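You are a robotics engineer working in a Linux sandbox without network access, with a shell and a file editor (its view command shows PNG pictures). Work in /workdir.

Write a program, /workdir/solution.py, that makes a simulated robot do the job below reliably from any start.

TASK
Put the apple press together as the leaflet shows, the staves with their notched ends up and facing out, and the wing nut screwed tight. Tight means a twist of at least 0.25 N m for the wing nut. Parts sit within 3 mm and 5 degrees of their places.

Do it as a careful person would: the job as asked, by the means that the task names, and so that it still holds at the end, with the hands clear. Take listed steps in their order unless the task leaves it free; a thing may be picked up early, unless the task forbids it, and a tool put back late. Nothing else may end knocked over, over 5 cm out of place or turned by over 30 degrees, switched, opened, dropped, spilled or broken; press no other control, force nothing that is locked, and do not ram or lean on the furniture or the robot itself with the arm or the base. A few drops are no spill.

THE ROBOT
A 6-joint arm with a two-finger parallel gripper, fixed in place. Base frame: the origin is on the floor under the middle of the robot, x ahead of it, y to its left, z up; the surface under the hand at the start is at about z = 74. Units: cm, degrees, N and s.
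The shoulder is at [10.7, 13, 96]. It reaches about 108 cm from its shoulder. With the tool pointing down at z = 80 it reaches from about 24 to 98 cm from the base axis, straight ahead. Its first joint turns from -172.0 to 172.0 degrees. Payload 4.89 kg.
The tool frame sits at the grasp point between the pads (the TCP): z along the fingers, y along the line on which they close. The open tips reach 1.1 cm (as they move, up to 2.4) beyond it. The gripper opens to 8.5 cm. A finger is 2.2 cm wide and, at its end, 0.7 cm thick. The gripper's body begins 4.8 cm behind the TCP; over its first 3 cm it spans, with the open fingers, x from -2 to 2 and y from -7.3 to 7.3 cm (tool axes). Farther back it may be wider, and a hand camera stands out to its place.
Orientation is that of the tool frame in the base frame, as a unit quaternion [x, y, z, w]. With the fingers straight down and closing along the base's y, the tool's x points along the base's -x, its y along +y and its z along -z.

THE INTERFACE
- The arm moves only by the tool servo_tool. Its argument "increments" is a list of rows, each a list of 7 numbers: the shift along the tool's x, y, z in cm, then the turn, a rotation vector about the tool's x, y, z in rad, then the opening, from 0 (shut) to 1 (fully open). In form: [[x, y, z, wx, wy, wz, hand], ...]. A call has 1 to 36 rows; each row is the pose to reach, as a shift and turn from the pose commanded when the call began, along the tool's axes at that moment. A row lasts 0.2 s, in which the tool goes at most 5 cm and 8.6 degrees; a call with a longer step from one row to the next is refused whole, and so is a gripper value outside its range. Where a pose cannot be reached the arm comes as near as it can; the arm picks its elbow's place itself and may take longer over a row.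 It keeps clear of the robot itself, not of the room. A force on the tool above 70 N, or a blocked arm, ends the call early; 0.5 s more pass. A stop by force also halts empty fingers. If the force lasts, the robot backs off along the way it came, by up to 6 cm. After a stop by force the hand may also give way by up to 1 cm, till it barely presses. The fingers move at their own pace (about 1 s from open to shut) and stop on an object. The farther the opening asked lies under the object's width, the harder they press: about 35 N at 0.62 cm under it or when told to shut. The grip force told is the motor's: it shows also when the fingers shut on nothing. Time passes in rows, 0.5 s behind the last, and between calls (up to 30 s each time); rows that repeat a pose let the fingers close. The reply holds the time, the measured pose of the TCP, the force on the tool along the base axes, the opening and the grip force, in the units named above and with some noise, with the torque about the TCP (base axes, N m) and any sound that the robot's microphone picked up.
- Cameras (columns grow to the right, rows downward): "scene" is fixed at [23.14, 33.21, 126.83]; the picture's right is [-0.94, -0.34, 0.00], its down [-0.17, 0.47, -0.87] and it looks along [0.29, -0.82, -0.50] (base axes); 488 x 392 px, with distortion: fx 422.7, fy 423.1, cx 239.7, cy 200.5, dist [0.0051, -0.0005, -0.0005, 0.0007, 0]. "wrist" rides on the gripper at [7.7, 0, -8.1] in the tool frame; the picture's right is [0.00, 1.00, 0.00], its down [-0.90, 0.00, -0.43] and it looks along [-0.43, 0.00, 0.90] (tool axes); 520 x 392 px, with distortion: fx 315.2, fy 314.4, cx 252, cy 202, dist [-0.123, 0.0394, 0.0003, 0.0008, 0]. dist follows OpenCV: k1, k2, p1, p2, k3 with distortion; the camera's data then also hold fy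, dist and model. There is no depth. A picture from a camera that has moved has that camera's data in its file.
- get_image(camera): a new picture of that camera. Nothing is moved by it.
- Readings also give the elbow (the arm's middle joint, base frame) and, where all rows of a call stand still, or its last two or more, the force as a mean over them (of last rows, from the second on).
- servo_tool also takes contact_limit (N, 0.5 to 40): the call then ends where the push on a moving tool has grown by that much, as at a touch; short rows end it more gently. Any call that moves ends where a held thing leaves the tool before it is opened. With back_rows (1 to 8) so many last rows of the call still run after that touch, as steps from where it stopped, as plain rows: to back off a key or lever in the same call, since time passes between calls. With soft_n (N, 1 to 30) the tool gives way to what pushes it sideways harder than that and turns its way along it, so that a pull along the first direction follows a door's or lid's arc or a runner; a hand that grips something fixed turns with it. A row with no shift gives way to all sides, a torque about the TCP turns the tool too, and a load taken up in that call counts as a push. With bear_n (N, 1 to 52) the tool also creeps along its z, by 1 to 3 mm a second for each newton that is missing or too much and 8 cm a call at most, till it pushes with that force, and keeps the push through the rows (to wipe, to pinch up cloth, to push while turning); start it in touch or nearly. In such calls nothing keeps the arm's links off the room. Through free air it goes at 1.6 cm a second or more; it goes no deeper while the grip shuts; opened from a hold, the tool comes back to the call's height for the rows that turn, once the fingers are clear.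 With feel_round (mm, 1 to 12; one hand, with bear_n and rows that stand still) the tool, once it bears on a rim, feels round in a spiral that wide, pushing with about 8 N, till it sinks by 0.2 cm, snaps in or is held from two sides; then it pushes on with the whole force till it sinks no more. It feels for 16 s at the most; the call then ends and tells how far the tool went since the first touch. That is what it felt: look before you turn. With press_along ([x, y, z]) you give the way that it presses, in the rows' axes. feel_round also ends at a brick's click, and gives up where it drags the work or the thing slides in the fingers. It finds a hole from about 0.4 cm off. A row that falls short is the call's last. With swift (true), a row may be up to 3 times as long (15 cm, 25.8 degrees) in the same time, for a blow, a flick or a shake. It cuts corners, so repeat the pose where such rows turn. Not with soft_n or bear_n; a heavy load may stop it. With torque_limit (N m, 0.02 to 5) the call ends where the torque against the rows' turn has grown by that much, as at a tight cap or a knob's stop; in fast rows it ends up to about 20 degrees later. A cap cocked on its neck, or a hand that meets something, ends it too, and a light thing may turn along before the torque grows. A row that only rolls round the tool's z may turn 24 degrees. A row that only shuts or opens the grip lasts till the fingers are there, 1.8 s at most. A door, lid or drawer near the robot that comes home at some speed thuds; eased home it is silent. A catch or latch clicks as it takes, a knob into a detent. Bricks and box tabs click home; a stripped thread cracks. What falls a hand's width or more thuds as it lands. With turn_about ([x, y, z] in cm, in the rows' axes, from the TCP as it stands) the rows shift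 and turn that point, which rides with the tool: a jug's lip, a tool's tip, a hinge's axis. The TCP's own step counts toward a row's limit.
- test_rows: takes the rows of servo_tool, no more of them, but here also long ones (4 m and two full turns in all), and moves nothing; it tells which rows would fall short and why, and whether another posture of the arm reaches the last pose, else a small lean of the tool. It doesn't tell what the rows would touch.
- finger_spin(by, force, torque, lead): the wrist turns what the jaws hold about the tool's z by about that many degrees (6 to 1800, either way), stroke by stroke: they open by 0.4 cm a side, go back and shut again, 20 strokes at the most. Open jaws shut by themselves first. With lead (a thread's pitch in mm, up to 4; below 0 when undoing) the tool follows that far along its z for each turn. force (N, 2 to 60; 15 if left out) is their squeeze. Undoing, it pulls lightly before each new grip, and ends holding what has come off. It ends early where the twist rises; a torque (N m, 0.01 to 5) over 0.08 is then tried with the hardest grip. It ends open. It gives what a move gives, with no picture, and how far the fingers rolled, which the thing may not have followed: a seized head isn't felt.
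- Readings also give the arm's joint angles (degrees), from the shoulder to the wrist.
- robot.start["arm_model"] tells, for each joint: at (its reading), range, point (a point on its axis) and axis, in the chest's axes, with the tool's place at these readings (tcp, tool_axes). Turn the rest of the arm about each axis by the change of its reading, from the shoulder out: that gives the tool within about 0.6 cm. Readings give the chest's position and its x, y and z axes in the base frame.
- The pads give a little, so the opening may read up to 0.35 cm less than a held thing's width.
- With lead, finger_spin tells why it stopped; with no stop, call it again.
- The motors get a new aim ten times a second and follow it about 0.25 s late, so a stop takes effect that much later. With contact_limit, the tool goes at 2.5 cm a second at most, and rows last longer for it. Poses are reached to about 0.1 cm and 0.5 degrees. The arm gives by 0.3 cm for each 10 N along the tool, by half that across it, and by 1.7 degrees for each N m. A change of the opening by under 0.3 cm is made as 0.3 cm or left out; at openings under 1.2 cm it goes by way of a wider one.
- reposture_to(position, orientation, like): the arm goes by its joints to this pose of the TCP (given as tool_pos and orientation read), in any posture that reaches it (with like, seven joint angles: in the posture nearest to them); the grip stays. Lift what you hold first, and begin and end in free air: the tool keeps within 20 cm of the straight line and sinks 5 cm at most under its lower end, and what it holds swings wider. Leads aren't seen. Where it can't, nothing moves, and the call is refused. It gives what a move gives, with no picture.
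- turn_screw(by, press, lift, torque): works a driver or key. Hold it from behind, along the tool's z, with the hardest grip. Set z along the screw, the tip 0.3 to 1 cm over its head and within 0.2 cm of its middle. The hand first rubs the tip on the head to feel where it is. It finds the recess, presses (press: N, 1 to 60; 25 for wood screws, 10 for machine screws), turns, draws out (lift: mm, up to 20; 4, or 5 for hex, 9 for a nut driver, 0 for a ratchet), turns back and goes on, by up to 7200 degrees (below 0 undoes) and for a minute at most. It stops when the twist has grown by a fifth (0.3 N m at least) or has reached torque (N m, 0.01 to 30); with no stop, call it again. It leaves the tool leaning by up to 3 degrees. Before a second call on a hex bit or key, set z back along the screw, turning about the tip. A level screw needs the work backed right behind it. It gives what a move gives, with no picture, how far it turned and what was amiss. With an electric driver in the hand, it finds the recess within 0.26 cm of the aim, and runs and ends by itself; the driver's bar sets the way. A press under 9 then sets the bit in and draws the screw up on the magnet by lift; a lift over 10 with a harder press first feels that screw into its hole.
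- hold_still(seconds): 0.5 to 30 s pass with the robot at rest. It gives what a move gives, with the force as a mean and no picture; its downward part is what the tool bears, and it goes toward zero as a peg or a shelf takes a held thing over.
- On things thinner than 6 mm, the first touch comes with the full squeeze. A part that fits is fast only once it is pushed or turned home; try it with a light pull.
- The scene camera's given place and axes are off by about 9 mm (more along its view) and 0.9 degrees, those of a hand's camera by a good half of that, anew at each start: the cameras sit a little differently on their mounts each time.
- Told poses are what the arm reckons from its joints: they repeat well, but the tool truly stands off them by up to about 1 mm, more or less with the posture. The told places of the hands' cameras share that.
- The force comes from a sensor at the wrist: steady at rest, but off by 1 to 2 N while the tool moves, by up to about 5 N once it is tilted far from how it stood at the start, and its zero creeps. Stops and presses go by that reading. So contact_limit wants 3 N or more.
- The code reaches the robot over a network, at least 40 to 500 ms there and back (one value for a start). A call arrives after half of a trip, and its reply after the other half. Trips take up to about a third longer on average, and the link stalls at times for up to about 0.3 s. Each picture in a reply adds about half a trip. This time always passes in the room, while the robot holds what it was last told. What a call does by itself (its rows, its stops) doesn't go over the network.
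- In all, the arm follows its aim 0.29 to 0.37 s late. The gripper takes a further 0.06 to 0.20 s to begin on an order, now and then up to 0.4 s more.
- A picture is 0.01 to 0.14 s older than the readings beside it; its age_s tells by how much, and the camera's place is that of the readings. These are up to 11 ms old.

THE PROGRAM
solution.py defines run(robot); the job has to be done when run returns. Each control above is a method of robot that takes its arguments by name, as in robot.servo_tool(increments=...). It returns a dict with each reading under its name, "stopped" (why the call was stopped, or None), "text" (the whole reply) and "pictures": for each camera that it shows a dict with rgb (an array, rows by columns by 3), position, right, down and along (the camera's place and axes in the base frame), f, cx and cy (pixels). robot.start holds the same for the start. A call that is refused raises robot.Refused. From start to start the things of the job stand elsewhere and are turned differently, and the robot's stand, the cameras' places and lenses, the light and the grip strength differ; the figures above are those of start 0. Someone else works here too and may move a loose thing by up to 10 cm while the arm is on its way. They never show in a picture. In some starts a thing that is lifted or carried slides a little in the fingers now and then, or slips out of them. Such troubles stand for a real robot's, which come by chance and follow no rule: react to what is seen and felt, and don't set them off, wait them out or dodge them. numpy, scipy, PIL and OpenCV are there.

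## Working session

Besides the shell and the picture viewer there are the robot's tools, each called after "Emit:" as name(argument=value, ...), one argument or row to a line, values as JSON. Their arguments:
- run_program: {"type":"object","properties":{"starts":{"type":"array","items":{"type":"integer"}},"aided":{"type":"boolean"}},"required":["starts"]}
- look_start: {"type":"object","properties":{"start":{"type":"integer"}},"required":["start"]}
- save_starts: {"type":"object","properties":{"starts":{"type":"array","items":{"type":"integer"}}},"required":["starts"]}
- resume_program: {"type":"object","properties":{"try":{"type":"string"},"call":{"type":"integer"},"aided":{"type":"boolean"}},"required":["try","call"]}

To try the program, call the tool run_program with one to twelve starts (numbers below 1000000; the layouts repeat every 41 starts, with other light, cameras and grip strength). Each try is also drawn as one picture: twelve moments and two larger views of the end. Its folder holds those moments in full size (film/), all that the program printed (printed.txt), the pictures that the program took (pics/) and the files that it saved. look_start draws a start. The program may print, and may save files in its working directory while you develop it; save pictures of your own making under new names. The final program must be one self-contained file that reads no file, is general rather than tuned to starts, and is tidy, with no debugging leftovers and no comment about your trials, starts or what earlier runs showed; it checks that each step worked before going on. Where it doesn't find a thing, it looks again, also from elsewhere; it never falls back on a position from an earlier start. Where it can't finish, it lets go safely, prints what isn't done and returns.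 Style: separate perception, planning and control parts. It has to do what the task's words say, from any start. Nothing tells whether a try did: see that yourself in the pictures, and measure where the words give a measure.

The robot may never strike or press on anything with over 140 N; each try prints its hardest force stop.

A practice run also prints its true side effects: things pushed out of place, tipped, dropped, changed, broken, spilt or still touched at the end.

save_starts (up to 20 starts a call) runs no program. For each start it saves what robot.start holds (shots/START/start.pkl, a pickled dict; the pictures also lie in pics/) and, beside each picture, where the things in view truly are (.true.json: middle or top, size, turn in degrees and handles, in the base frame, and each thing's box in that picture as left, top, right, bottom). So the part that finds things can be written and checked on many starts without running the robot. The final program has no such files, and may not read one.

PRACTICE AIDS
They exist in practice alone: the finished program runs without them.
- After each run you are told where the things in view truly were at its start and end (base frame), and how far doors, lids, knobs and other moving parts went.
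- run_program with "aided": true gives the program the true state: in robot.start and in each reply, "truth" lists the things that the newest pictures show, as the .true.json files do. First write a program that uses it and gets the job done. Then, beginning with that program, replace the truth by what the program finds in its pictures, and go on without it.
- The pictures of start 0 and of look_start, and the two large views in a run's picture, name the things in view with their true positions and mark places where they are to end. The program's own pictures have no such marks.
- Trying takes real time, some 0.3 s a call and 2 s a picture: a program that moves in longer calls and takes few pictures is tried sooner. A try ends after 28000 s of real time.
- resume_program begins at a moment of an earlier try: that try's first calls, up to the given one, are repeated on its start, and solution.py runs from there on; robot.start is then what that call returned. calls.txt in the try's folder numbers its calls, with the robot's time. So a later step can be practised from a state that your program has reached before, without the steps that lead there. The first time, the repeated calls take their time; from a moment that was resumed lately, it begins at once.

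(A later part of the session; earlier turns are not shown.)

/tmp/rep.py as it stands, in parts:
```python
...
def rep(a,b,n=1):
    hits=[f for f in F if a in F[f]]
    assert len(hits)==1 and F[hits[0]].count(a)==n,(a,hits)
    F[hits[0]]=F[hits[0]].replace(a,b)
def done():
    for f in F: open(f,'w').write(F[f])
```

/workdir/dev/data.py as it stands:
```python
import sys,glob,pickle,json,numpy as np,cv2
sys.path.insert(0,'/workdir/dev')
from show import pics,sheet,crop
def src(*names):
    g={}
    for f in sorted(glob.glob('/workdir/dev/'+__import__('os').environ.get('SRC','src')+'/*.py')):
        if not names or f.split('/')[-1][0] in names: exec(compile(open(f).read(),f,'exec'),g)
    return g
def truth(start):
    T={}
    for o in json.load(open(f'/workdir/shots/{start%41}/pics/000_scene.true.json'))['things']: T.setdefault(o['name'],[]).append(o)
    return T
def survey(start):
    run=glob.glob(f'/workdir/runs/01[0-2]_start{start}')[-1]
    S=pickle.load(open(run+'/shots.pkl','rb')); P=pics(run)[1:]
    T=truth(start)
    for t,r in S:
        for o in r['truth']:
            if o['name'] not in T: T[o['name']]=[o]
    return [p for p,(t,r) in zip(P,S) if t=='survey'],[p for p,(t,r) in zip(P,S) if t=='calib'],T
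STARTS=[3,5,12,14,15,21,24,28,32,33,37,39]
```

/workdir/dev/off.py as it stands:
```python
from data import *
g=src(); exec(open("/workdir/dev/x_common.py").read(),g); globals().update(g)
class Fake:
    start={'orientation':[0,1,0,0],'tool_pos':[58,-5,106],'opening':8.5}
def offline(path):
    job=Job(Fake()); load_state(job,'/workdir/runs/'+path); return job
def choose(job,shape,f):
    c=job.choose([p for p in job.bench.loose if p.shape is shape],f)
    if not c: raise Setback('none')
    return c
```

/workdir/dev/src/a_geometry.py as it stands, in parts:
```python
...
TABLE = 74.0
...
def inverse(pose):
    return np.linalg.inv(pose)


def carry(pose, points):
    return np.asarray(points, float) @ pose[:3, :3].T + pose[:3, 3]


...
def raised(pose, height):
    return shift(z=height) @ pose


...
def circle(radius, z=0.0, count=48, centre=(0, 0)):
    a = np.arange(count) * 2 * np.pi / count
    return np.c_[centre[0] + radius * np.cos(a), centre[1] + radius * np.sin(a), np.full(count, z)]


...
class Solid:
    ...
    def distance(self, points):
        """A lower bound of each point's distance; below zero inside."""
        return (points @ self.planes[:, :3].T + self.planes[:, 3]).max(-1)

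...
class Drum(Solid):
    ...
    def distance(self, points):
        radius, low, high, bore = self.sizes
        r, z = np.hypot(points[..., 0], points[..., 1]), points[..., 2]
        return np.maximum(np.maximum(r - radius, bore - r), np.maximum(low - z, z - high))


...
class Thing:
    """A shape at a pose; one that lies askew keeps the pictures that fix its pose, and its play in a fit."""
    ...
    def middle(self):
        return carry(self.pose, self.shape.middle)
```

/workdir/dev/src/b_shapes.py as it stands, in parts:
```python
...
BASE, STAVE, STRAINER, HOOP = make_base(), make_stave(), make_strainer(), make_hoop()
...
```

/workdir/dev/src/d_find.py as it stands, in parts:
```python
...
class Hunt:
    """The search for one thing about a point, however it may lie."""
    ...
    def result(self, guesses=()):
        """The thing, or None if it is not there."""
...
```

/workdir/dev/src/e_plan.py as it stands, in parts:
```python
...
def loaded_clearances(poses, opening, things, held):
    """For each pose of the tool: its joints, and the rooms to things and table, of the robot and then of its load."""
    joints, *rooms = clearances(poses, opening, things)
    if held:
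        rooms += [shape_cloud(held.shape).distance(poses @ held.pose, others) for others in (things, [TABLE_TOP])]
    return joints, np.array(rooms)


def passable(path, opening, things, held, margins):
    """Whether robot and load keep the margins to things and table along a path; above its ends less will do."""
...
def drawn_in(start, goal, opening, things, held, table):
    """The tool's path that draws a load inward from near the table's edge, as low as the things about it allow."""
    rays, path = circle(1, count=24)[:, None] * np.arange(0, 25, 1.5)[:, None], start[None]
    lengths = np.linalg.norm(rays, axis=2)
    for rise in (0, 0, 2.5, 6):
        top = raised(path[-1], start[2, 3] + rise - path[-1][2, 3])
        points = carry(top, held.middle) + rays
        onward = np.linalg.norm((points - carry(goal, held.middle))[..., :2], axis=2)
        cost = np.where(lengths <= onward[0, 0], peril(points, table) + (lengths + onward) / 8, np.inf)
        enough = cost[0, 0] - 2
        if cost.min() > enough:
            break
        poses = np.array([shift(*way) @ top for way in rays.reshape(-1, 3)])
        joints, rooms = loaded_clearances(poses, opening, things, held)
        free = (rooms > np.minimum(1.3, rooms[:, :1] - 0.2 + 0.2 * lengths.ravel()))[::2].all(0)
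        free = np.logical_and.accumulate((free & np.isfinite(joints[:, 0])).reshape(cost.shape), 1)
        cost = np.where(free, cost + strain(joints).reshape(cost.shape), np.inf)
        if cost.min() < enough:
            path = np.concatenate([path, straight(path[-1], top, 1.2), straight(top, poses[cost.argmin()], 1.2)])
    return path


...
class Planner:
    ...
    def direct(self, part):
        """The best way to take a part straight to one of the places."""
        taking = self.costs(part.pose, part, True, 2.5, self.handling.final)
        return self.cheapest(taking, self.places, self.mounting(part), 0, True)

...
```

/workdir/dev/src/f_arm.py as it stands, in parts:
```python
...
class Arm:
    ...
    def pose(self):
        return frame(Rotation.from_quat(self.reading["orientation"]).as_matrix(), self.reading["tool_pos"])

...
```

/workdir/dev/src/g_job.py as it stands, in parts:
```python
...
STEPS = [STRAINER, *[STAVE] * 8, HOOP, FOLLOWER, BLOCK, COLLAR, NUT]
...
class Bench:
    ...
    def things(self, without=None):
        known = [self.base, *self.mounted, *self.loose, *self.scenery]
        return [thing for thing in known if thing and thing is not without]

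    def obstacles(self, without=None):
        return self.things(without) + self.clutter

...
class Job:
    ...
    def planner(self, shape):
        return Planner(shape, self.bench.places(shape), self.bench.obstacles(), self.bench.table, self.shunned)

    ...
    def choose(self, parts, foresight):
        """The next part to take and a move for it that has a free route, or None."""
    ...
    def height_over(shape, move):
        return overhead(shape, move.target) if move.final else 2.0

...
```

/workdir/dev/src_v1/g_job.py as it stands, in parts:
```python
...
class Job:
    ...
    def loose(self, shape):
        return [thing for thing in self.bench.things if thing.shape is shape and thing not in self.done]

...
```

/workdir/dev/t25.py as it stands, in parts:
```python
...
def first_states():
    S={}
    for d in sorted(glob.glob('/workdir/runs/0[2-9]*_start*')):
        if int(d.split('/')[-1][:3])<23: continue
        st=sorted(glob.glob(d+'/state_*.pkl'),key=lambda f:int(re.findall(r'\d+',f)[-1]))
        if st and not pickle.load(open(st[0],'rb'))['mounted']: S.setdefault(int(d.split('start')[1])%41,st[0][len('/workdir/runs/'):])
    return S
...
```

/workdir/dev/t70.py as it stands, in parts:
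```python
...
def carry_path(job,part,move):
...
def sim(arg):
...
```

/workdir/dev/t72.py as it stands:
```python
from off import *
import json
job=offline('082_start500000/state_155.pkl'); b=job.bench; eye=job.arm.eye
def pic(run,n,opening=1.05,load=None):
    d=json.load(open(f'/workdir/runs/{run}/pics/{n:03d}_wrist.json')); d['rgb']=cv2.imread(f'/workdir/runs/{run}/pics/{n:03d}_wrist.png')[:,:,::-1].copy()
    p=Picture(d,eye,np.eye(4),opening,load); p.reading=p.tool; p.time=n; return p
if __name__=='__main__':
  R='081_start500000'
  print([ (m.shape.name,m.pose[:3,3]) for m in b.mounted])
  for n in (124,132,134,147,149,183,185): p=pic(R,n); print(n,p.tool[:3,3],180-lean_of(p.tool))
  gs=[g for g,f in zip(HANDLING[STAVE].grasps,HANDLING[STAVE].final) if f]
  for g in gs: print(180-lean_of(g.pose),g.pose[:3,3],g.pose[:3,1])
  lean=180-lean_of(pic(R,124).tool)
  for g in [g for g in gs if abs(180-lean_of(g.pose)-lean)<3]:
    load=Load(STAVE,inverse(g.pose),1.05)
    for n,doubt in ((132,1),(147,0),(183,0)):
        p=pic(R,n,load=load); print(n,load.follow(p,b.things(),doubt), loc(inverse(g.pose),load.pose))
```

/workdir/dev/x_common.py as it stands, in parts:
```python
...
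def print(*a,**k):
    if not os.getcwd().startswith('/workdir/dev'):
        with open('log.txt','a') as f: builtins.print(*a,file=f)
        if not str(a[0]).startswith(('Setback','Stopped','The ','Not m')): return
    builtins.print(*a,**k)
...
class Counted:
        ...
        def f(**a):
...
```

```bash
cd /workdir/dev; sed -n 330,630p src/g_job.py
```

```text
            if abs(arm.opening - move.grasp.width) > 0.5:
                arm.set_jaws(jaws)
                raise Setback(f"the fingers did not close squarely on the {part.shape.name}", part.middle)
        except Setback:
            self.shunned.append(planned)
            arm.glide(clear)
            raise
        self.bench.loose.remove(part)
        self.move, arm.load = move, Load(part.shape, from_twist(slack) @ inverse(move.hold), arm.opening)
        sabotage(self, "lift")  #D
        if part.shape is NUT:  # squeezed hard by its sloping wings, a nut that slips may shoot off like a pip
            arm.set_jaws(arm.opening - 0.45)
        arm.glide(raised(arm.aim, SKIM), 1.0)

    def bring(self, move, doubt):
        """Carries the load to just above its target, looking at both; returns the tool's pose for the target."""
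        arm, bench, load = self.arm, self.bench, self.arm.load
        height = self.height_over(load.shape, move)
        if not bench.travel(raised(move.target, height) @ inverse(load.pose)):
            self.shunned.append(move.target @ move.hold)
            raise Setback(f"found no way to carry the {load.shape.name}")
        sabotage(self, "over")  #D
        picture = arm.picture()
        keep("held", load.shape, [picture], bench.things(), load.pose)  #D
        if move.final and load.shape is STAVE and load.turn_round(picture, bench.things()):
            self.move = move._replace(hold=inverse(load.pose))
            raise Setback("the stave was taken the wrong way round")
        taken, share = load.pose, load.follow(picture, bench.things(), doubt)
        if gap(taken, load.pose)[1] > 3:
            tools = move.target @ inverse(load.pose) @ BACKS
            if np.min(clearances(tools, jaws_round(move.grasp, False), bench.obstacles())[1:]) < 0.1:
                self.move = move._replace(hold=inverse(load.pose))
                raise Setback(f"the {load.shape.name} has swung in the fingers")
        if not move.final:
            return move.target @ inverse(load.pose)
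        if share < 0.2:
            raise Setback(f"the {load.shape.name} is not in the fingers as it was taken")
        change = bench.sight_base(picture)
        if height > move.entry + 2:
            arm.glide(raised(move.target, move.entry + 1.5) @ inverse(load.pose))
            change = bench.sight_base(arm.picture())
        return change @ move.target @ inverse(load.pose)

    def lower(self, goal, entry, pushes=4):
        """Lowers the load by touch toward a goal, a little harder after each stop; returns how far short it ends."""
        arm, stops = self.arm, 0
        if arm.jaws:
            arm.set_jaws(0)
        arm.line_up(raised(goal, entry + 0.6), arm.load.pose[:3, 3])
        short, unloaded = entry + 0.6, arm.reading["contact_force"][2]
        while stops < pushes and short > -1.2:
            if short > entry - 0.5 > 0.3:
                stopped = arm.feel_toward(raised(arm.aim, entry - 0.8 - short), 0.2, 4 + 3 * stops)
            elif short > 1.2:
                stopped = arm.feel_toward(raised(arm.aim, 0.6 - short), 0.5, 7 + 2 * stops)
            else:
                stopped = arm.feel_toward(raised(arm.aim, -1.5 - short), 0.2, 5 + 2 * stops)
            if stopped and "blocked" in arm.reading["stopped"]:
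                self.shunned.append(goal)
                raise Setback(f"the arm met something in lowering the {arm.load.shape.name}")
            short, stops = arm.pose[2, 3] - goal[2, 3], stops + stopped
            say(arm, "down %s" % loc(goal @ arm.load.pose, arm.pose @ arm.load.pose))  #D
            if stopped and short < 0.3 or arm.reading["contact_force"][2] > unloaded + 12:
                break
        return short

    def seat(self, move):
        """Lowers the load into its place; where it lands on a rim, looks again and feels round for the way in.

        The hand has to get down too far for a rim even if a slide in the fingers was wrongly seen.
        """
        arm, name = self.arm, self.arm.load.shape.name
        for k, offset in enumerate(PROBES):
            if not offset.any():
                goal = self.bring(move, float(k == 0))
            short = self.lower(shift(*move.target[:3, :3] @ offset) @ goal, move.entry, 2 if offset.any() else 4)
            log("   seat %d short %.2f" % (k, short), "err", (inverse(flat(0, 0, heading_of(goal), 0))[:3, :3] @ off(goal @ arm.load.pose, arm.pose @ arm.load.pose)[:3])[:2])  #D
            slide = inverse(arm.load.pose)[2, 3] - move.hold[2, 3]
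            if -1.0 < short < min(0.55 * move.entry, 0.8) and short + slide < max(0.65 * move.entry, 1.0):
                return
            arm.glide(raised(arm.pose, move.entry + 0.8 - short), 1.0)
        self.shunned.append(move.target @ move.hold)
        raise Setback(f"the {name} would not go into its place", self.bench.base.middle)

    def release(self, move):
        """Lets go of the load and draws the hand back; returns the part."""
        arm = self.arm
        part, arm.load = Thing(arm.load.shape, move.target), None
        (self.bench.mounted if move.final else self.bench.loose).append(part)
        arm.set_jaws(jaws_round(move.grasp, False))
        arm.glide(arm.aim @ shift(z=-STAND_OFF))
        return part

    def put_down(self, move):
        """Sets the load down on the table."""
        self.lower(self.bring(move, 1), move.entry)
        part = self.release(move)
        if lean_of(part.pose) > 1:
            self.bench.loose.remove(part)
            self.bench.review(part.middle)

    def put_on(self, move):
        """Puts the load on the press, and looks whether it stays there."""
        arm, bench = self.arm, self.bench
        self.seat(move)
        part = self.release(move)
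        picture = arm.picture()
        overlay("%04d_left" % picture.time, picture, [part], others=bench.things(part))  #D
        if belied(part, [picture], bench.things(part), 0.2):
            bench.mounted.remove(part)
            bench.review(part.middle)
            if part.shape in bench.missing():
                bench.mounted.append(part)

    def square_up(self):
        """Turns the hoop and the block back to their places, if they have swung about the spindle."""
        arm, bench = self.arm, self.bench
        for _ in range(4):
            ways = [(part, *way) for part in bench.astray()[0] for way in self.planner(part.shape).swing_back(part)]
            if not ways:
                return
            part, grasp, path = ways[0]
            if bench.travel(path[0] @ shift(z=-STAND_OFF), jaws_round(grasp, True)):
                if not arm.feel_toward(path[0], 0.5, 6):
                    arm.set_jaws(0)
                    say(arm, "NOTE swing %s" % part.shape.name)  #D
                    arm.follow(path[1:], contact_limit=10)
                    say(arm, "swung")  #D
                    part.pose = arm.pose @ inverse(path[0]) @ part.pose
                    arm.set_jaws(jaws_round(grasp, False))
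                arm.glide(arm.aim @ shift(z=-STAND_OFF))

    def screw_on(self, move):
        """Sets the nut on the spindle and turns it, stroke by stroke, until it is tight."""
        arm, bench = self.arm, self.bench
        targets = move.target @ spins(10)
        roll = joints_for(targets @ inverse(arm.load.pose))[:, 5]
        self.seat(move._replace(target=targets[np.nan_to_num(np.abs(roll + 155), nan=360).argmin()]))
        turned, stroke, tight = 0, 250, False
        for _ in range(30):
            start = arm.pose
            stopped = arm.roll(stroke, bear_n=4, soft_n=2, torque_limit=0.2)
            turned += wrap(heading_of(start) - heading_of(arm.pose) - stroke / 2) + stroke / 2
            say(arm, "turn %.0f %s %s" % (turned, off(start, arm.pose)[:3], arm.reading["wrist_torque"]))  #D
            if arm.load:
                top = arm.pose[2, 3] + PITCH * turned / 360
                self.try_thread(turned if stopped else 0)
            if stopped and (tight := self.tighten()):
                break
            depth, stroke = min(0.15 + PITCH * turned / 360, THREAD_START - NUT_SEAT), 180
            self.regrip((start[:2, 3] + arm.pose[:2, 3]) / 2, top - depth)
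        arm.set_jaws(NUT_SPAN + 1.4)
        arm.glide(raised(arm.aim, STAND_OFF))
        if not tight:
            raise Setback("the wing nut does not get tight", bench.base.middle)
        log("   tight after", turned)  #D
        if abs(0.15 + PITCH * turned / 360 - (THREAD_START - NUT_SEAT)) > 0.3:
            self.doubts.append("The wing nut got tight at another height than that of its seat.")
        bench.mounted.append(Thing(NUT, flat(*bench.base.pose[:2, 3], heading_of(arm.pose) + 90, TABLE + NUT_SEAT)))

    def try_thread(self, bound_after):
        """Pulls lightly at the nut, which is no load any more if the thread holds it.

        A nut that bound after so many degrees of its first stroke sits cocked, and is first turned back.
        """
        arm = self.arm
        if bound_after:
            arm.roll(-bound_after - 20, soft_n=2)
        seated = arm.pose
        if not arm.feel_toward(raised(seated, 0.9), 0.1, 8):
            raise Setback("the wing nut did not take the thread")
        say(arm, "pull %s" % off(seated, arm.pose))  #D
        arm.load = None
        arm.glide(seated)

    def regrip(self, centre, height):
        """Lets go of the nut and takes it again half a turn back, if the wrist has room for that."""
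        arm = self.arm
        upright = flat(*centre, heading_of(arm.pose), height) @ turn("x", 180)
        back = 180 if arm.reading["joint angles"][-1] > 15 else 0
        arm.set_jaws(NUT_SPAN + 1.4)
        arm.fly([upright @ turn("z", -angle) for angle in range(0, back + 1, 20)])
        arm.set_jaws(0)

    def tighten(self):
        """Turns on in small steps; returns whether the twist has become enough."""
        for _ in range(10):
            self.arm.roll(3)
            log("   twist", self.arm.reading["wrist_torque"])  #D
            self.twist = self.arm.reading["wrist_torque"][2]
            if self.twist > TIGHT:
                return True
        return False

    def empty_hand(self):
        """Sets a load that could not be mounted down on a free spot, if there is a way to one."""
        load = self.arm.load
        for move in self.planner(load.shape).set_aside(self.move):
            if self.bench.travel(raised(move.target, self.height_over(load.shape, move)) @ inverse(load.pose)):
                return self.put_down(move)
        self.bench.review(self.put_straight_down())

    def put_straight_down(self):
        """Sets the load on whatever is under it; returns where that is."""
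        arm = self.arm
        arm.feel_toward(raised(arm.aim, TABLE - arm.aim[2, 3]), 0.5, 6)
        part = self.release(self.move._replace(target=arm.pose @ arm.load.pose, final=False))
        self.bench.loose.remove(part)
        return part.middle

    def advance(self, shape, foresight):
        """Makes the next move toward mounting a part of a shape."""
        if self.arm.load:
            self.empty_hand()
        parts = [part for part in self.bench.loose if part.shape is shape]
        if not parts:
            raise Lost(f"the {shape.name} is nowhere to be seen", self.bench.base.middle)
        if shape is STRAINER and lean_of(parts[0].pose) > 160 and self.scoop(parts[0]):
            return
        choice = self.choose(parts, foresight)
        if not choice:
            self.nudge(parts)
            return
        if shape is NUT and choice[1].final:
            self.square_up()
        self.take(*choice)
        if not self.move.final:
            self.put_down(self.move)
        elif shape is NUT:
            self.screw_on(self.move)
        else:
            self.put_on(self.move)

    def mount(self, shape):
        """Gets one more part of a shape onto the press; returns whether it is there."""
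        bench, count, where, searches = self.bench, len(self.bench.mounted), None, 0
        self.shunned = []
        for attempt in range(TRIES):
            try:
                if where is not None:
                    point, where = where, None
                    bench.review(point)
                    bench.search(point, [shape])
                if len(bench.mounted) == count:
                    self.advance(shape, attempt < 3)
            except Setback as setback:
                print(f"Setback: {setback}")
                where, searches = setback.where, searches + isinstance(setback, Lost)
                say(self.arm, "at %s" % self.arm.pose[:3, 3])  #D
            if len(bench.mounted) > count or searches == SEARCHES:
                break
        return len(bench.mounted) > count

    def assemble(self):
        """Does the steps in their order, as far as they can be done."""
        bench = self.bench
        if bench.base:  #D
            bench.survey = lambda middle: True  #D
        if not bench.survey(bearing(aim_of(self.robot.start["pictures"]["scene"]))):
            raise Setback("the base of the press was not found")
        while len(bench.mounted) < len(STEPS):
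            shape = STEPS[len(bench.mounted)]
            save_state(self)  #D
            if len(bench.mounted) >= RATE.get("until", 99):  #D
                return  #D
            if not self.mount(shape):
                raise Setback(f"the {shape.name} could not be mounted")

    def finish(self):
        """Leaves the hand empty and clear of the press, and looks at the result."""
        bench = self.bench
        for let_go in (self.empty_hand, self.put_straight_down):
            try:
                if self.arm.load:
                    let_go()
            except Setback as setback:
                print(f"Setback: {setback}")
        if bench.mounted and any(bench.astray()):
            self.doubts += [f"The {part.shape.name} is not seen in its place." for part in sum(bench.astray(SIDES), [])]

    def report(self):
        left = ", ".join(shape.name for shape in STEPS[len(self.bench.mounted):])
        lines = self.doubts + ([f"Not mounted: {left}."] if left else [])
        return "\n".join(lines) or f"The press is put together; its wing nut is tight at {self.twist:.2f} N m."


def run(robot):
    robot = Counted(robot)  #D
    job = Job(robot)
    resume(job)  #D
    for stage in (job.assemble, job.finish):
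        try:
            stage()
        except Exception as error:  # whatever ends the work, the hand is still to be emptied and drawn back
            print(f"Stopped: {error}")
            __import__("traceback").print_exc(file=__import__("sys").stdout)  #D
    print(job.report())
```

```bash
cd /workdir/dev; cat > t79.py <<'E'
from t72 import *
R='081_start500000'
job=offline('082_start500000/state_181.pkl'); b=job.bench
part=min([p for p in b.loose if p.shape is STAVE],key=lambda p:np.linalg.norm(p.middle[:2]-[43.6,-37.9]))
other=min([p for p in b.loose if p.shape is STAVE],key=lambda p:np.linalg.norm(p.middle[:2]-[81,-58.6]))
P=[pic(R,n,8.5) for n in (266,270,274,278)]
b.loose.remove(part); b.loose.remove(other)
lying=Hunt(STAVE,P,b.things(),np.array([40,-45,75.]),b.clutter).result([]); print(lying.middle, lying.pose[:3,2])
b.loose+=[part,lying]
mv=job.planner(STAVE).direct(part); t=part.pose@mv.hold
held=Thing(STAVE,inverse(mv.hold)); goal=raised(mv.target,job.height_over(STAVE,mv))@mv.hold
for skim in (0.5,1.0,1.5):
    inward=drawn_in(raised(t,skim),goal,1.05,b.obstacles(part),held,b.table)
    print(skim,len(inward))
    j,r=loaded_clearances(inward,1.05,b.obstacles(part),held)
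    for p,rr in zip(inward@held.pose,r.T): print('  ',p[:3,3],rr.round(2))
    print(passable(inward,1.05,b.obstacles(part),held,(1.0,skim/2)))
E
python3 t79.py | grep -v hunt; cat t70.py
```

```text
[ 40.83 -45.12  75.18] [0.83 0.56 0.  ]
0.5 37
   [ 43.57 -37.96  74.5 ] [4.   4.   0.43 0.5 ]
   [ 43.57 -37.96  74.5 ] [4.   4.   0.43 0.5 ]
   [ 44.66 -37.96  74.5 ] [4.   4.   0.33 0.5 ]
   [ 45.75 -37.96  74.5 ] [4.   4.   1.19 0.5 ]
   [ 46.84 -37.96  74.5 ] [4.   4.   2.09 0.5 ]
   [ 47.94 -37.96  74.5 ] [4.  4.  3.  0.5]
   [ 49.03 -37.96  74.5 ] [4.   4.   3.91 0.5 ]
   [ 50.12 -37.96  74.5 ] [4.  4.  4.  0.5]
   [ 51.21 -37.96  74.5 ] [3.75 4.   4.   0.5 ]
   [ 52.3  -37.96  74.5 ] [3.17 4.   3.36 0.5 ]
   [ 53.39 -37.96  74.5 ] [2.63 4.   2.57 0.5 ]
   [ 54.48 -37.96  74.5 ] [2.1  4.   2.02 0.5 ]
   [ 55.57 -37.96  74.5 ] [1.56 4.   1.48 0.5 ]
   [ 55.57 -37.96  75.33] [1.56 4.   1.48 1.33]
   [ 55.57 -37.96  76.17] [1.56 4.   1.48 2.17]
   [ 55.57 -37.96  77.  ] [1.87 4.   1.48 3.  ]
   [ 54.99 -38.97  77.  ] [1.68 4.   1.43 3.  ]
   [ 54.41 -39.98  77.  ] [1.55 4.   1.93 3.  ]
   [ 53.82 -40.99  77.  ] [1.74 4.   2.57 3.  ]
   [ 53.24 -42.    77.  ] [2.52 4.   3.47 3.  ]
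   [ 52.66 -43.01  77.  ] [3.34 4.   4.   3.  ]
   [ 52.07 -44.02  77.  ] [4. 4. 4. 3.]
   [ 51.49 -45.03  77.  ] [4.   4.   3.79 3.  ]
   [ 50.91 -46.04  77.  ] [4.   4.   2.64 3.  ]
   [ 50.32 -47.05  77.  ] [4.   4.   1.49 3.  ]
   [ 50.32 -47.05  78.17] [4.   4.   1.49 4.  ]
   [ 50.32 -47.05  79.33] [4.   4.   1.49 4.  ]
   [ 50.32 -47.05  80.5 ] [4.  4.  1.9 4. ]
   [ 50.62 -48.18  80.5 ] [4.  4.  1.9 4. ]
   [ 50.93 -49.3   80.5 ] [3.75 4.   1.9  4.  ]
   [ 51.23 -50.43  80.5 ] [2.91 4.   1.9  4.  ]
   [ 51.53 -51.56  80.5 ] [2.33 4.   1.9  4.  ]
   [ 51.83 -52.68  80.5 ] [1.88 4.   1.9  4.  ]
   [ 52.13 -53.81  80.5 ] [2.07 4.   1.9  4.  ]
   [ 52.44 -54.94  80.5 ] [2.24 4.   1.9  4.  ]
   [ 52.74 -56.07  80.5 ] [2.24 4.   1.9  4.  ]
   [ 53.04 -57.19  80.5 ] [2.56 4.   1.9  4.  ]
False
1.0 37
   [ 43.57 -37.96  75.  ] [4.   4.   0.47 1.  ]
   [ 43.57 -37.96  75.  ] [4.   4.   0.47 1.  ]
   [ 44.66 -37.96  75.  ] [4.   4.   0.32 1.  ]
   [ 45.75 -37.96  75.  ] [4.   4.   1.19 1.  ]
   [ 46.84 -37.96  75.  ] [4.   4.   2.09 1.  ]
   [ 47.94 -37.96  75.  ] [4. 4. 3. 1.]
   [ 49.03 -37.96  75.  ] [4.   4.   3.91 1.  ]
   [ 50.12 -37.96  75.  ] [4. 4. 4. 1.]
   [ 51.21 -37.96  75.  ] [3.75 4.   4.   1.  ]
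   [ 52.3  -37.96  75.  ] [3.17 4.   3.36 1.  ]
   [ 53.39 -37.96  75.  ] [2.63 4.   2.57 1.  ]
   [ 54.48 -37.96  75.  ] [2.1  4.   2.02 1.  ]
   [ 55.57 -37.96  75.  ] [1.56 4.   1.48 1.  ]
   [ 55.57 -37.96  75.83] [1.56 4.   1.48 1.83]
   [ 55.57 -37.96  76.67] [1.73 4.   1.48 2.67]
   [ 55.57 -37.96  77.5 ] [2.18 4.   1.48 3.5 ]
   [ 54.99 -38.97  77.5 ] [1.98 4.   1.43 3.5 ]
   [ 54.41 -39.98  77.5 ] [1.79 4.   1.93 3.5 ]
   [ 53.82 -40.99  77.5 ] [2.24 4.   2.57 3.5 ]
   [ 53.24 -42.    77.5 ] [2.59 4.   3.47 3.5 ]
   [ 52.66 -43.01  77.5 ] [3.47 4.   4.   3.5 ]
   [ 52.07 -44.02  77.5 ] [4.  4.  4.  3.5]
   [ 51.49 -45.03  77.5 ] [4.   4.   3.79 3.5 ]
   [ 50.91 -46.04  77.5 ] [4.   4.   2.64 3.5 ]
   [ 50.32 -47.05  77.5 ] [4.   4.   1.49 3.5 ]
   [ 50.32 -47.05  78.67] [4.   4.   1.49 4.  ]
   [ 50.32 -47.05  79.83] [4.   4.   1.49 4.  ]
   [ 50.32 -47.05  81.  ] [4.  4.  2.4 4. ]
   [ 50.62 -48.18  81.  ] [4.  4.  2.4 4. ]
   [ 50.93 -49.3   81.  ] [4.   4.   2.21 4.  ]
   [ 51.23 -50.43  81.  ] [3.18 4.   2.05 4.  ]
   [ 51.53 -51.56  81.  ] [2.68 4.   2.18 4.  ]
   [ 51.83 -52.68  81.  ] [2.15 4.   2.24 4.  ]
   [ 52.13 -53.81  81.  ] [2.11 4.   2.4  4.  ]
   [ 52.44 -54.94  81.  ] [2.43 4.   2.4  4.  ]
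   [ 52.74 -56.07  81.  ] [2.74 4.   2.4  4.  ]
   [ 53.04 -57.19  81.  ] [2.73 4.   2.4  4.  ]
False
1.5 30
   [ 43.57 -37.96  75.5 ] [4.   4.   0.62 1.5 ]
   [ 43.57 -37.96  75.5 ] [4.   4.   0.62 1.5 ]
   [ 44.69 -37.66  75.5 ] [4.   4.   0.69 1.5 ]
   [ 45.8  -37.36  75.5 ] [4.   4.   1.56 1.5 ]
   [ 46.92 -37.06  75.5 ] [4.   4.   2.65 1.5 ]
   [ 48.03 -36.76  75.5 ] [4.   4.   3.74 1.5 ]
   [ 49.14 -36.46  75.5 ] [4.  4.  4.  1.5]
   [ 50.26 -36.17  75.5 ] [4.  4.  4.  1.5]
   [ 51.37 -35.87  75.5 ] [4.  4.  4.  1.5]
   [ 52.49 -35.57  75.5 ] [4.  4.  4.  1.5]
   [ 53.6  -35.27  75.5 ] [4.  4.  4.  1.5]
   [ 54.72 -34.97  75.5 ] [4.  4.  4.  1.5]
   [ 55.83 -34.67  75.5 ] [4.  4.  4.  1.5]
   [ 56.95 -34.37  75.5 ] [4.   4.   3.42 1.5 ]
   [ 58.06 -34.07  75.5 ] [3.79 4.   2.31 1.5 ]
   [ 58.06 -34.07  75.5 ] [3.79 4.   2.31 1.5 ]
   [ 58.56 -34.94  75.5 ] [2.97 4.   2.05 1.5 ]
   [ 59.06 -35.81  75.5 ] [2.38 4.   1.87 1.5 ]
   [ 59.56 -36.67  75.5 ] [1.68 4.   1.44 1.5 ]
   [ 59.56 -36.67  76.33] [2.13 4.   1.44 2.33]
   [ 59.56 -36.67  77.17] [2.58 4.   1.44 3.17]
   [ 59.56 -36.67  78.  ] [3.07 4.   1.44 4.  ]
   [ 60.36 -37.47  78.  ] [3.07 4.   1.48 4.  ]
   [ 61.15 -38.26  78.  ] [3.14 4.   1.61 4.  ]
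   [ 61.95 -39.06  78.  ] [3.3  4.   1.89 4.  ]
   [ 62.74 -39.85  78.  ] [3.46 4.   2.3  4.  ]
   [ 63.54 -40.65  78.  ] [3.66 4.   1.5  4.  ]
   [ 64.33 -41.45  78.  ] [3.94 4.   1.5  4.  ]
   [ 65.13 -42.24  78.  ] [4.  4.  1.5 4. ]
   [ 65.92 -43.04  78.  ] [4.  4.  1.5 4. ]
True
"""edge risk of the carries: t70.py [layouts]"""
exec(open('t25.py').read().split('def sim')[0])
def poff(shape,d,h):
    s={STAVE:np.minimum(1.0+0.55*h,3.3+0.04*h),NUT:np.minimum(2+0.3*h,4.5)}.get(shape,1+0.03*h)
    return 1/(1+np.exp(d/s))
def carry_path(job,part,move):
    b=job.bench; held=Thing(part.shape,inverse(move.hold)); tool=part.pose@move.hold; things=b.obstacles(part)
    goal=raised(move.target,job.height_over(part.shape,move))@move.hold
    if 'lift_off' in g:
        first=lift_off(tool,goal,move.grasp.width,things,held,b.table)
    else: first=straight(tool,raised(tool,g.get('SKIM',2.5)),1.0)
    rest=next(carries(first[-1],goal,move.grasp.width,things,held,b.table),None)
    if rest is None: print('NO ROUTE'); rest=goal[None]
    P=np.concatenate([tool[None],first,rest]); P=np.concatenate([straight(a,c,1.0) for a,c in zip(P,P[1:])])
    return P@held.pose
def sim(arg):
    s,path=arg
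    job=offline(path); b=job.bench; out=[]; t0=time.time(); R=[]
    for shape in STEPS:
        job.shunned=[]
        for attempt in range(5):
            with contextlib.redirect_stdout(io.StringIO()) as f: part,move=choose(job,shape,attempt<3)
            P=carry_path(job,part,move); m=np.array([carry(p,part.shape.middle) for p in P])
            h=np.array([carry(p,part.shape.corners)[:,2].min() for p in P])-TABLE; d=-b.table.distance(m)
            w=np.r_[1,np.linalg.norm(np.diff(m,axis=0),axis=1)].clip(0.3); way=np.cumsum(w); w=w*np.exp(-way/40)
            r=100*(poff(part.shape,d,h)*w).sum()/w.sum(); R.append((part.shape.name,r,len(P)))
            if r>1.5: out.append('%s%s d%.0f:%.1f'%(part.shape.name[:3],'' if move.final else 'H',d[0],r))
            part.pose=move.target
            if move.final: b.loose.remove(part); b.mounted.append(part); break
    print(s,'sum %.1f'%sum(r[1] for r in R),' '.join(out),'%.0fs'%(time.time()-t0),flush=True)
    return R
if __name__=='__main__':
    from multiprocessing import Pool
    S=first_states(); L=[int(a) for a in sys.argv[1:]] or sorted(S)
    R=sum(Pool(2).map(sim,[(s,S[s]) for s in L],1),[])
    print({n:(round(sum(r[1] for r in R if r[0]==n)/len(L),2),round(np.mean([r[2] for r in R if r[0]==n]))) for n in {r[0] for r in R}})
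```

```bash
cd /workdir/dev; cat /tmp/rep.py; python3 - <<'E'
exec(open('/tmp/rep.py').read())
rep("circle(1, count=24)[:, None] * np.arange(0, 25, 1.5)[:, None], start[None]","circle(1, count=24)[:, None] * np.r_[0, 0.8, 1.5:25:1.5][:, None], start[None]")
done()
E
python3 t76.py | grep -v hunt | head -20; (time python3 t70.py) 2>&1 | tail -50
```

```text
import glob
F={f:open(f).read() for f in glob.glob('/workdir/dev/src/*.py')}
def rep(a,b,n=1):
    hits=[f for f in F if a in F[f]]
    assert len(hits)==1 and F[hits[0]].count(a)==n,(a,hits)
    F[hits[0]]=F[hits[0]].replace(a,b)
def done():
    for f in F: open(f,'w').write(F[f])
edge -7.846060010429198 press -24.104064204755097
[ 40.83 -45.12  75.18]
[ 43.44 -37.79  84.65] 32.16465378261594
[ 43.28 -37.36  85.53] 31.999077801780516 [ 52.43 -59.71  77.  ]
   [ 43.57 -37.96  78.49] -7.8
   [ 43.57 -37.96  82.49] -7.8
   [ 43.57 -37.96  86.48] -7.8
   [ 43.57 -37.96  90.47] -7.8
   [ 45.   -41.01  91.08] -11.0
   [ 46.35 -44.02  91.48] -14.2
   [ 47.69 -47.13  91.7 ] -17.3
   [ 48.98 -50.27  91.71] -20.5
   [ 50.21 -53.42  91.52] -23.6
   [ 51.37 -56.57  91.11] -26.7
   [ 52.43 -59.71  90.47] -29.7
   [ 52.43 -59.71  89.5 ] -29.7
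[ 43.28 -37.36  85.53] 31.999077801780516 [ 52.43 -59.71  77.  ]
   [ 43.57 -37.96  74.5 ] -7.8
   [ 43.57 -37.96  74.5 ] -7.8
   [ 44.37 -38.75  74.5 ] -9.0
Still running in the background as job /tmp/bash_jobs.1000/105939f2a787 (pid 20174).
```

```bash
cd /workdir/dev; cat /tmp/bash_jobs.1000/105939f2a787/stdout | tail -60; ls /tmp/bash_jobs.1000/105939f2a787/; ps aux | grep t70 | head; grep -n "0.8, 1.5:25" src/e_plan.py
```

```text
   [ 47.69 -47.13  91.7 ] -17.3
   [ 48.98 -50.27  91.71] -20.5
   [ 50.21 -53.42  91.52] -23.6
   [ 51.37 -56.57  91.11] -26.7
   [ 52.43 -59.71  90.47] -29.7
   [ 52.43 -59.71  89.5 ] -29.7
[ 43.28 -37.36  85.53] 31.999077801780516 [ 52.43 -59.71  77.  ]
   [ 43.57 -37.96  74.5 ] -7.8
   [ 43.57 -37.96  74.5 ] -7.8
   [ 44.37 -38.75  74.5 ] -9.0
2 sum 2.9  79s
4 sum 4.3 sta d9:1.7 57s
5 sum 3.1  51s
6 sum 3.0  51s
7 sum 2.0  48s
9 sum 3.5  53s
8 sum 3.6  83s
10 sum 3.0  44s
11 sum 4.1 sta d15:1.6 52s
12 sum 3.8  49s
13 sum 1.7  53s
14 sum 2.4  53s
16 sum 3.8  51s
15 sum 2.6  96s
17 sum 3.2  50s
18 sum 2.7  73s
19 sum 2.9  76s
20 sum 2.5  48s
21 sum 4.1  52s
22 sum 2.3  56s
23 sum 1.7  96s
24 sum 2.7  80s
25 sum 2.9  53s
26 sum 3.5  57s
27 sum 4.0  46s
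28 sum 5.3 sta d22:2.4 69s
29 sum 3.7  50s
30 sum 11.2 sta d8:3.0 sta d21:1.9 sta d27:1.7 52s
31 sum 3.0  50s
33 sum 9.2 sta d32:2.1 sta d36:2.4 51s
32 sum 3.3  70s
35 sum 3.4  46s
34 sum 3.1  65s
37 sum 3.6  42s
38 sum 2.3  46s
39 sum 1.9  59s
Traceback (most recent call last):
  File "/workdir/dev/t70.py", line 35, in <module>
    R=sum(Pool(2).map(sim,[(s,S[s]) for s in L],1),[])
          ~~~~~~~~~~~^^^^^^^^^^^^^^^^^^^^^^^^^^^^^
multiprocessing.pool.MaybeEncodingError: Error sending result: '<multiprocessing.pool.ExceptionWithTraceback object at 0x7f4fad903cb0>'. Reason: 'PicklingError("Can't pickle <class 'Setback'>: attribute lookup Setback on builtins failed")'

real	19m29.115s
user	37m37.288s
sys	0m2.795s
pid
rc
stderr
stdout
waiter
agent    20352  0.0  0.0   4320  2632 ?        S    01:52   0:00 grep t70
438:    rays, path = circle(1, count=24)[:, None] * np.r_[0, 0.8, 1.5:25:1.5][:, None], start[None]
```

```bash
cd /workdir/dev; sed -n 19,28p /tmp/bash_jobs.1000/105939f2a787/stdout; cat t25.py; cat off.py | head -60; python3 t79.py | grep -v hunt | head -44
```

```text
   [ 47.69 -47.13  91.7 ] -17.3
   [ 48.98 -50.27  91.71] -20.5
   [ 50.21 -53.42  91.52] -23.6
   [ 51.37 -56.57  91.11] -26.7
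   [ 52.43 -59.71  90.47] -29.7
   [ 52.43 -59.71  89.5 ] -29.7
[ 43.28 -37.36  85.53] 31.999077801780516 [ 52.43 -59.71  77.  ]
   [ 43.57 -37.96  74.5 ] -7.8
   [ 43.57 -37.96  74.5 ] -7.8
   [ 44.37 -38.75  74.5 ] -9.0
"""planner sim from the first state of each run: t25.py [noise] [layouts]"""
import sys,time,glob,re,io,contextlib
exec(open('off.py').read())
def first_states():
    S={}
    for d in sorted(glob.glob('/workdir/runs/0[2-9]*_start*')):
        if int(d.split('/')[-1][:3])<23: continue
        st=sorted(glob.glob(d+'/state_*.pkl'),key=lambda f:int(re.findall(r'\d+',f)[-1]))
        if st and not pickle.load(open(st[0],'rb'))['mounted']: S.setdefault(int(d.split('start')[1])%41,st[0][len('/workdir/runs/'):])
    return S
def sim(arg):
    s,path,noise,seed=arg
    job=offline(path); b=job.bench; out=[]; t0=time.time(); rng=np.random.default_rng([s,seed])
    for shape in STEPS:
        job.shunned=[]; moved=False
        for attempt in range(5):
            try:
                with contextlib.redirect_stdout(io.StringIO()) as f: part,move=choose(job,shape,attempt<3)
            except Setback: out.append('INF(%s %s)'%(shape.name,[p.middle[:2].round() for p in b.loose if p.shape is shape])); break
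            if noise and not moved and rng.random()<0.3:
                moved=True
                for _ in range(30):
                    a=rng.random()*6.28; P=shift(*noise*np.array([np.cos(a),np.sin(a),0]))@spun(part.pose,part.shape,rng.normal()*20)
                    if shape_cloud(part.shape).distance(P[None],b.obstacles(part))[0]>1.5 and b.table.distance(P[:3,3])<-part.shape.radius: part.pose=P; out.append('~'); break
                continue
            out.append('%s%s%.0f'%('CUT' if 'cut off' in f.getvalue() else '','' if move.final else 'H'+part.shape.name[:2],move.cost))
            part.pose=move.target
            if move.final: b.loose.remove(part); b.mounted.append(part); break
        else: out.append('LOOP'); break
        if out[-1].startswith('INF'): break
    print(s,' '.join(out),'%.0fs'%(time.time()-t0),flush=True)
if __name__=='__main__':
    from multiprocessing import Pool
    S=first_states(); L=[int(a) for a in sys.argv[3:]] or sorted(S)
    Pool(2).map(sim,[(s,S[s],float(sys.argv[1]),int(sys.argv[2])) for s in L],1)
from data import *
g=src(); exec(open("/workdir/dev/x_common.py").read(),g); globals().update(g)
class Fake:
    start={'orientation':[0,1,0,0],'tool_pos':[58,-5,106],'opening':8.5}
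def offline(path):
    job=Job(Fake()); load_state(job,'/workdir/runs/'+path); return job
def choose(job,shape,f):
    c=job.choose([p for p in job.bench.loose if p.shape is shape],f)
    if not c: raise Setback('none')
    return c
[ 40.83 -45.12  75.18] [0.83 0.56 0.  ]
0.5 37
   [ 43.57 -37.96  74.5 ] [4.   4.   0.43 0.5 ]
   [ 43.57 -37.96  74.5 ] [4.   4.   0.43 0.5 ]
   [ 44.66 -37.96  74.5 ] [4.   4.   0.33 0.5 ]
   [ 45.75 -37.96  74.5 ] [4.   4.   1.19 0.5 ]
   [ 46.84 -37.96  74.5 ] [4.   4.   2.09 0.5 ]
   [ 47.94 -37.96  74.5 ] [4.  4.  3.  0.5]
   [ 49.03 -37.96  74.5 ] [4.   4.   3.91 0.5 ]
   [ 50.12 -37.96  74.5 ] [4.  4.  4.  0.5]
   [ 51.21 -37.96  74.5 ] [3.75 4.   4.   0.5 ]
   [ 52.3  -37.96  74.5 ] [3.17 4.   3.36 0.5 ]
   [ 53.39 -37.96  74.5 ] [2.63 4.   2.57 0.5 ]
   [ 54.48 -37.96  74.5 ] [2.1  4.   2.02 0.5 ]
   [ 55.57 -37.96  74.5 ] [1.56 4.   1.48 0.5 ]
   [ 55.57 -37.96  75.33] [1.56 4.   1.48 1.33]
   [ 55.57 -37.96  76.17] [1.56 4.   1.48 2.17]
   [ 55.57 -37.96  77.  ] [1.87 4.   1.48 3.  ]
   [ 54.99 -38.97  77.  ] [1.68 4.   1.43 3.  ]
   [ 54.41 -39.98  77.  ] [1.55 4.   1.93 3.  ]
   [ 53.82 -40.99  77.  ] [1.74 4.   2.57 3.  ]
   [ 53.24 -42.    77.  ] [2.52 4.   3.47 3.  ]
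   [ 52.66 -43.01  77.  ] [3.34 4.   4.   3.  ]
   [ 52.07 -44.02  77.  ] [4. 4. 4. 3.]
   [ 51.49 -45.03  77.  ] [4.   4.   3.79 3.  ]
   [ 50.91 -46.04  77.  ] [4.   4.   2.64 3.  ]
   [ 50.32 -47.05  77.  ] [4.   4.   1.49 3.  ]
   [ 50.32 -47.05  78.17] [4.   4.   1.49 4.  ]
   [ 50.32 -47.05  79.33] [4.   4.   1.49 4.  ]
   [ 50.32 -47.05  80.5 ] [4.  4.  1.9 4. ]
   [ 50.62 -48.18  80.5 ] [4.  4.  1.9 4. ]
   [ 50.93 -49.3   80.5 ] [3.75 4.   1.9  4.  ]
   [ 51.23 -50.43  80.5 ] [2.91 4.   1.9  4.  ]
   [ 51.53 -51.56  80.5 ] [2.33 4.   1.9  4.  ]
   [ 51.83 -52.68  80.5 ] [1.88 4.   1.9  4.  ]
   [ 52.13 -53.81  80.5 ] [2.07 4.   1.9  4.  ]
   [ 52.44 -54.94  80.5 ] [2.24 4.   1.9  4.  ]
   [ 52.74 -56.07  80.5 ] [2.24 4.   1.9  4.  ]
   [ 53.04 -57.19  80.5 ] [2.56 4.   1.9  4.  ]
False
1.0 26
   [ 43.57 -37.96  75.  ] [4.   4.   0.47 1.  ]
   [ 43.57 -37.96  75.  ] [4.   4.   0.47 1.  ]
   [ 44.69 -37.66  75.  ] [4.   4.   0.54 1.  ]
```

```bash
cd /workdir/dev; grep -n "def src" -A12 data.py; (timeout 500 python3 t70.py 36 40 33 30 2>&1 | tail -12)
```

```text
4:def src(*names):
5-    g={}
6-    for f in sorted(glob.glob('/workdir/dev/'+__import__('os').environ.get('SRC','src')+'/*.py')):
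7-        if not names or f.split('/')[-1][0] in names: exec(compile(open(f).read(),f,'exec'),g)
8-    return g
9-def truth(start):
10-    T={}
11-    for o in json.load(open(f'/workdir/shots/{start%41}/pics/000_scene.true.json'))['things']: T.setdefault(o['name'],[]).append(o)
12-    return T
13-def survey(start):
14-    run=glob.glob(f'/workdir/runs/01[0-2]_start{start}')[-1]
15-    S=pickle.load(open(run+'/shots.pkl','rb')); P=pics(run)[1:]
16-    T=truth(start)
Traceback (most recent call last):
  File "/workdir/dev/t70.py", line 35, in <module>
    R=sum(Pool(2).map(sim,[(s,S[s]) for s in L],1),[])
                              ~^^^
KeyError: 40
```

```bash
cd /workdir/dev; cat > t80.py <<'E'
exec(open('t70.py').read().split("def sim(arg)")[0])
s=int(sys.argv[1]); job=offline(first_states()[s]); b=job.bench
for shape in STEPS:
    job.shunned=[]
    for attempt in range(5):
        with contextlib.redirect_stdout(io.StringIO()) as f:
            c=job.choose([p for p in b.loose if p.shape is shape],attempt<3)
        if not c: print(shape.name,'NONE',f.getvalue()); sys.exit()
        part,move=c
        P=carry_path(job,part,move); m=np.array([carry(p,part.shape.middle) for p in P])
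        h=np.array([carry(p,part.shape.corners)[:,2].min() for p in P])-TABLE; d=-b.table.distance(m)
        k=np.linspace(0,len(P)-1,9).astype(int)
        print('%-9s'%part.shape.name,'F' if move.final else 'H',len(P),'shun',len(job.shunned),' '.join('%.0f/%.0f'%(d[i],h[i]) for i in k),flush=True)
        part.pose=move.target
        if move.final: b.loose.remove(part); b.mounted.append(part); break
E
(timeout 280 python3 t80.py 36 > /tmp/a.txt 2>&1 & SRC=src_v10 timeout 280 python3 t80.py 36 > /tmp/b.txt 2>&1; wait); cat /tmp/a.txt; echo; cat /tmp/b.txt; (timeout 280 python3 t80.py 33 > /tmp/a.txt 2>&1 & SRC=src_v10 timeout 280 python3 t80.py 33 > /tmp/b.txt 2>&1; wait); echo; cat /tmp/a.txt; echo; cat /tmp/b.txt
```

```text
strainer  F 59 shun 0 33/0 33/7 33/14 29/20 24/25 24/25 24/25 24/25 27/21
stave     F 214 shun 0 18/0 22/13 19/26 19/26 18/28 18/28 19/26 19/26 29/15
stave     F 119 shun 0 14/0 20/0 23/11 20/25 21/23 22/22 21/23 19/26 28/15
stave     F 49 shun 0 27/0 31/2 35/5 38/7 36/9 34/11 32/13 30/14 28/15
stave     F 149 shun 0 25/0 25/18 25/19 27/17 28/17 27/17 25/18 23/20 22/15
stave     F 98 shun 0 32/1 32/12 28/16 29/16 29/16 29/16 29/16 28/16 29/15
stave     F 48 shun 0 33/0 33/5 33/11 28/17 28/17 27/17 27/17 28/17 24/15
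stave     F 119 shun 0 8/1 12/1 16/1 20/1 24/1 27/4 28/16 28/16 29/15
stave     F 84 shun 0 14/0 18/0 20/6 23/11 23/16 23/16 23/16 24/16 24/15
hoop NONE NOTE cut off hoop


strainer  F 58 shun 0 33/1 33/7 33/14 28/21 24/25 24/25 24/25 24/25 27/21
stave     F 212 shun 0 18/1 22/14 19/26 19/26 18/28 18/28 19/26 19/26 29/15
stave     F 118 shun 0 14/1 20/1 23/11 20/25 21/23 22/22 21/23 19/26 28/15
stave     F 50 shun 0 27/1 30/3 34/5 37/7 36/9 34/11 32/12 30/14 28/15
stave     F 150 shun 0 25/1 25/17 25/19 27/17 28/17 27/17 25/18 23/20 22/15
stave     F 99 shun 0 32/1 32/12 28/16 29/16 29/16 29/16 29/16 28/16 29/15
stave     F 49 shun 0 33/1 33/6 33/12 28/17 28/17 27/17 27/17 28/17 24/15
stave     F 120 shun 0 8/1 11/2 16/2 20/2 24/2 27/5 28/16 28/16 29/15
stave     F 89 shun 0 14/1 18/1 19/7 23/9 23/16 23/16 23/16 24/16 24/15
hoop NONE NOTE cut off hoop


strainer  F 101 shun 0 30/0 30/12 25/24 26/23 27/21 24/20 19/21 15/23 12/21
stave     F 83 shun 0 21/0 21/9 23/17 26/17 25/17 23/17 20/17 15/17 9/15
stave     F 109 shun 0 35/0 32/13 24/20 26/18 27/17 28/16 24/17 19/20 17/15
stave     F 228 shun 0 29/0 18/27 19/25 19/26 19/27 19/27 19/26 15/25 9/15
stave     F 91 shun 0 32/0 32/11 22/22 18/27 18/27 18/27 15/27 6/26 6/15
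stave     F 67 shun 0 29/1 29/2 28/3 27/5 26/7 24/9 22/11 20/13 17/15
stave     F 52 shun 0 21/0 21/6 21/12 21/16 21/16 20/16 18/16 16/16 14/15
stave     F 81 shun 0 36/0 34/10 24/20 18/27 18/27 17/27 12/27 6/25 6/15
stave     F 173 shun 0 21/0 21/21 19/26 18/25 17/25 17/25 16/25 15/26 14/15
hoop      F 211 shun 0 15/0 25/0 27/21 19/24 12/23 10/22 11/23 12/25 12/16
follower  F 52 shun 0 37/0 37/6 33/12 27/19 25/21 24/22 21/22 16/22 12/21
block     F 237 shun 0 7/1 20/1 21/25 20/25 19/25 17/25 16/25 14/25 12/21
collar    F 122 shun 0 13/0 20/0 22/6 22/21 24/26 24/26 23/26 17/26 12/21
wing nut  H 132 shun 0 17/0 22/0 22/7 22/6 22/6 22/6 22/6 22/6 22/2
wing nut  F 131 shun 0 22/0 22/16 23/25 23/25 23/25 23/25 20/25 16/25 12/21

strainer  F 100 shun 0 30/1 30/12 25/24 26/22 27/21 24/20 19/21 15/23 12/21
stave     F 82 shun 0 21/1 21/10 24/17 26/17 25/17 23/17 20/17 15/17 9/15
stave     F 110 shun 0 35/1 32/12 24/21 26/18 27/17 28/16 24/17 19/20 17/15
stave     F 227 shun 0 29/1 18/26 19/25 19/26 19/27 19/27 19/26 15/25 9/15
stave     F 92 shun 0 32/1 32/11 23/22 18/27 18/27 17/27 15/27 6/26 6/15
stave     F 68 shun 0 29/1 29/2 28/4 27/6 26/8 24/9 22/12 20/13 17/15
stave     F 53 shun 0 21/1 21/6 21/13 21/16 21/16 20/16 18/16 16/16 14/15
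stave     F 82 shun 0 36/1 34/10 25/20 18/27 18/27 17/27 13/27 6/26 6/15
stave     F 174 shun 0 21/1 21/21 19/26 18/25 17/25 17/25 16/25 15/26 14/15
hoop      F 210 shun 0 15/1 25/1 27/22 19/24 12/23 10/22 11/23 12/25 12/16
follower  F 53 shun 0 37/1 37/6 33/13 27/18 25/21 24/22 21/22 16/22 12/21
block     F 236 shun 0 7/1 19/2 21/25 20/25 19/25 17/25 16/25 14/25 12/21
collar    F 121 shun 0 13/1 20/1 22/8 22/22 24/26 24/26 23/26 17/26 12/21
wing nut  H 131 shun 0 17/1 23/1 24/7 24/6 24/6 23/6 23/6 22/6 22/2
wing nut  F 130 shun 0 22/1 22/16 23/25 23/25 23/25 23/25 20/25 16/25 12/21
```

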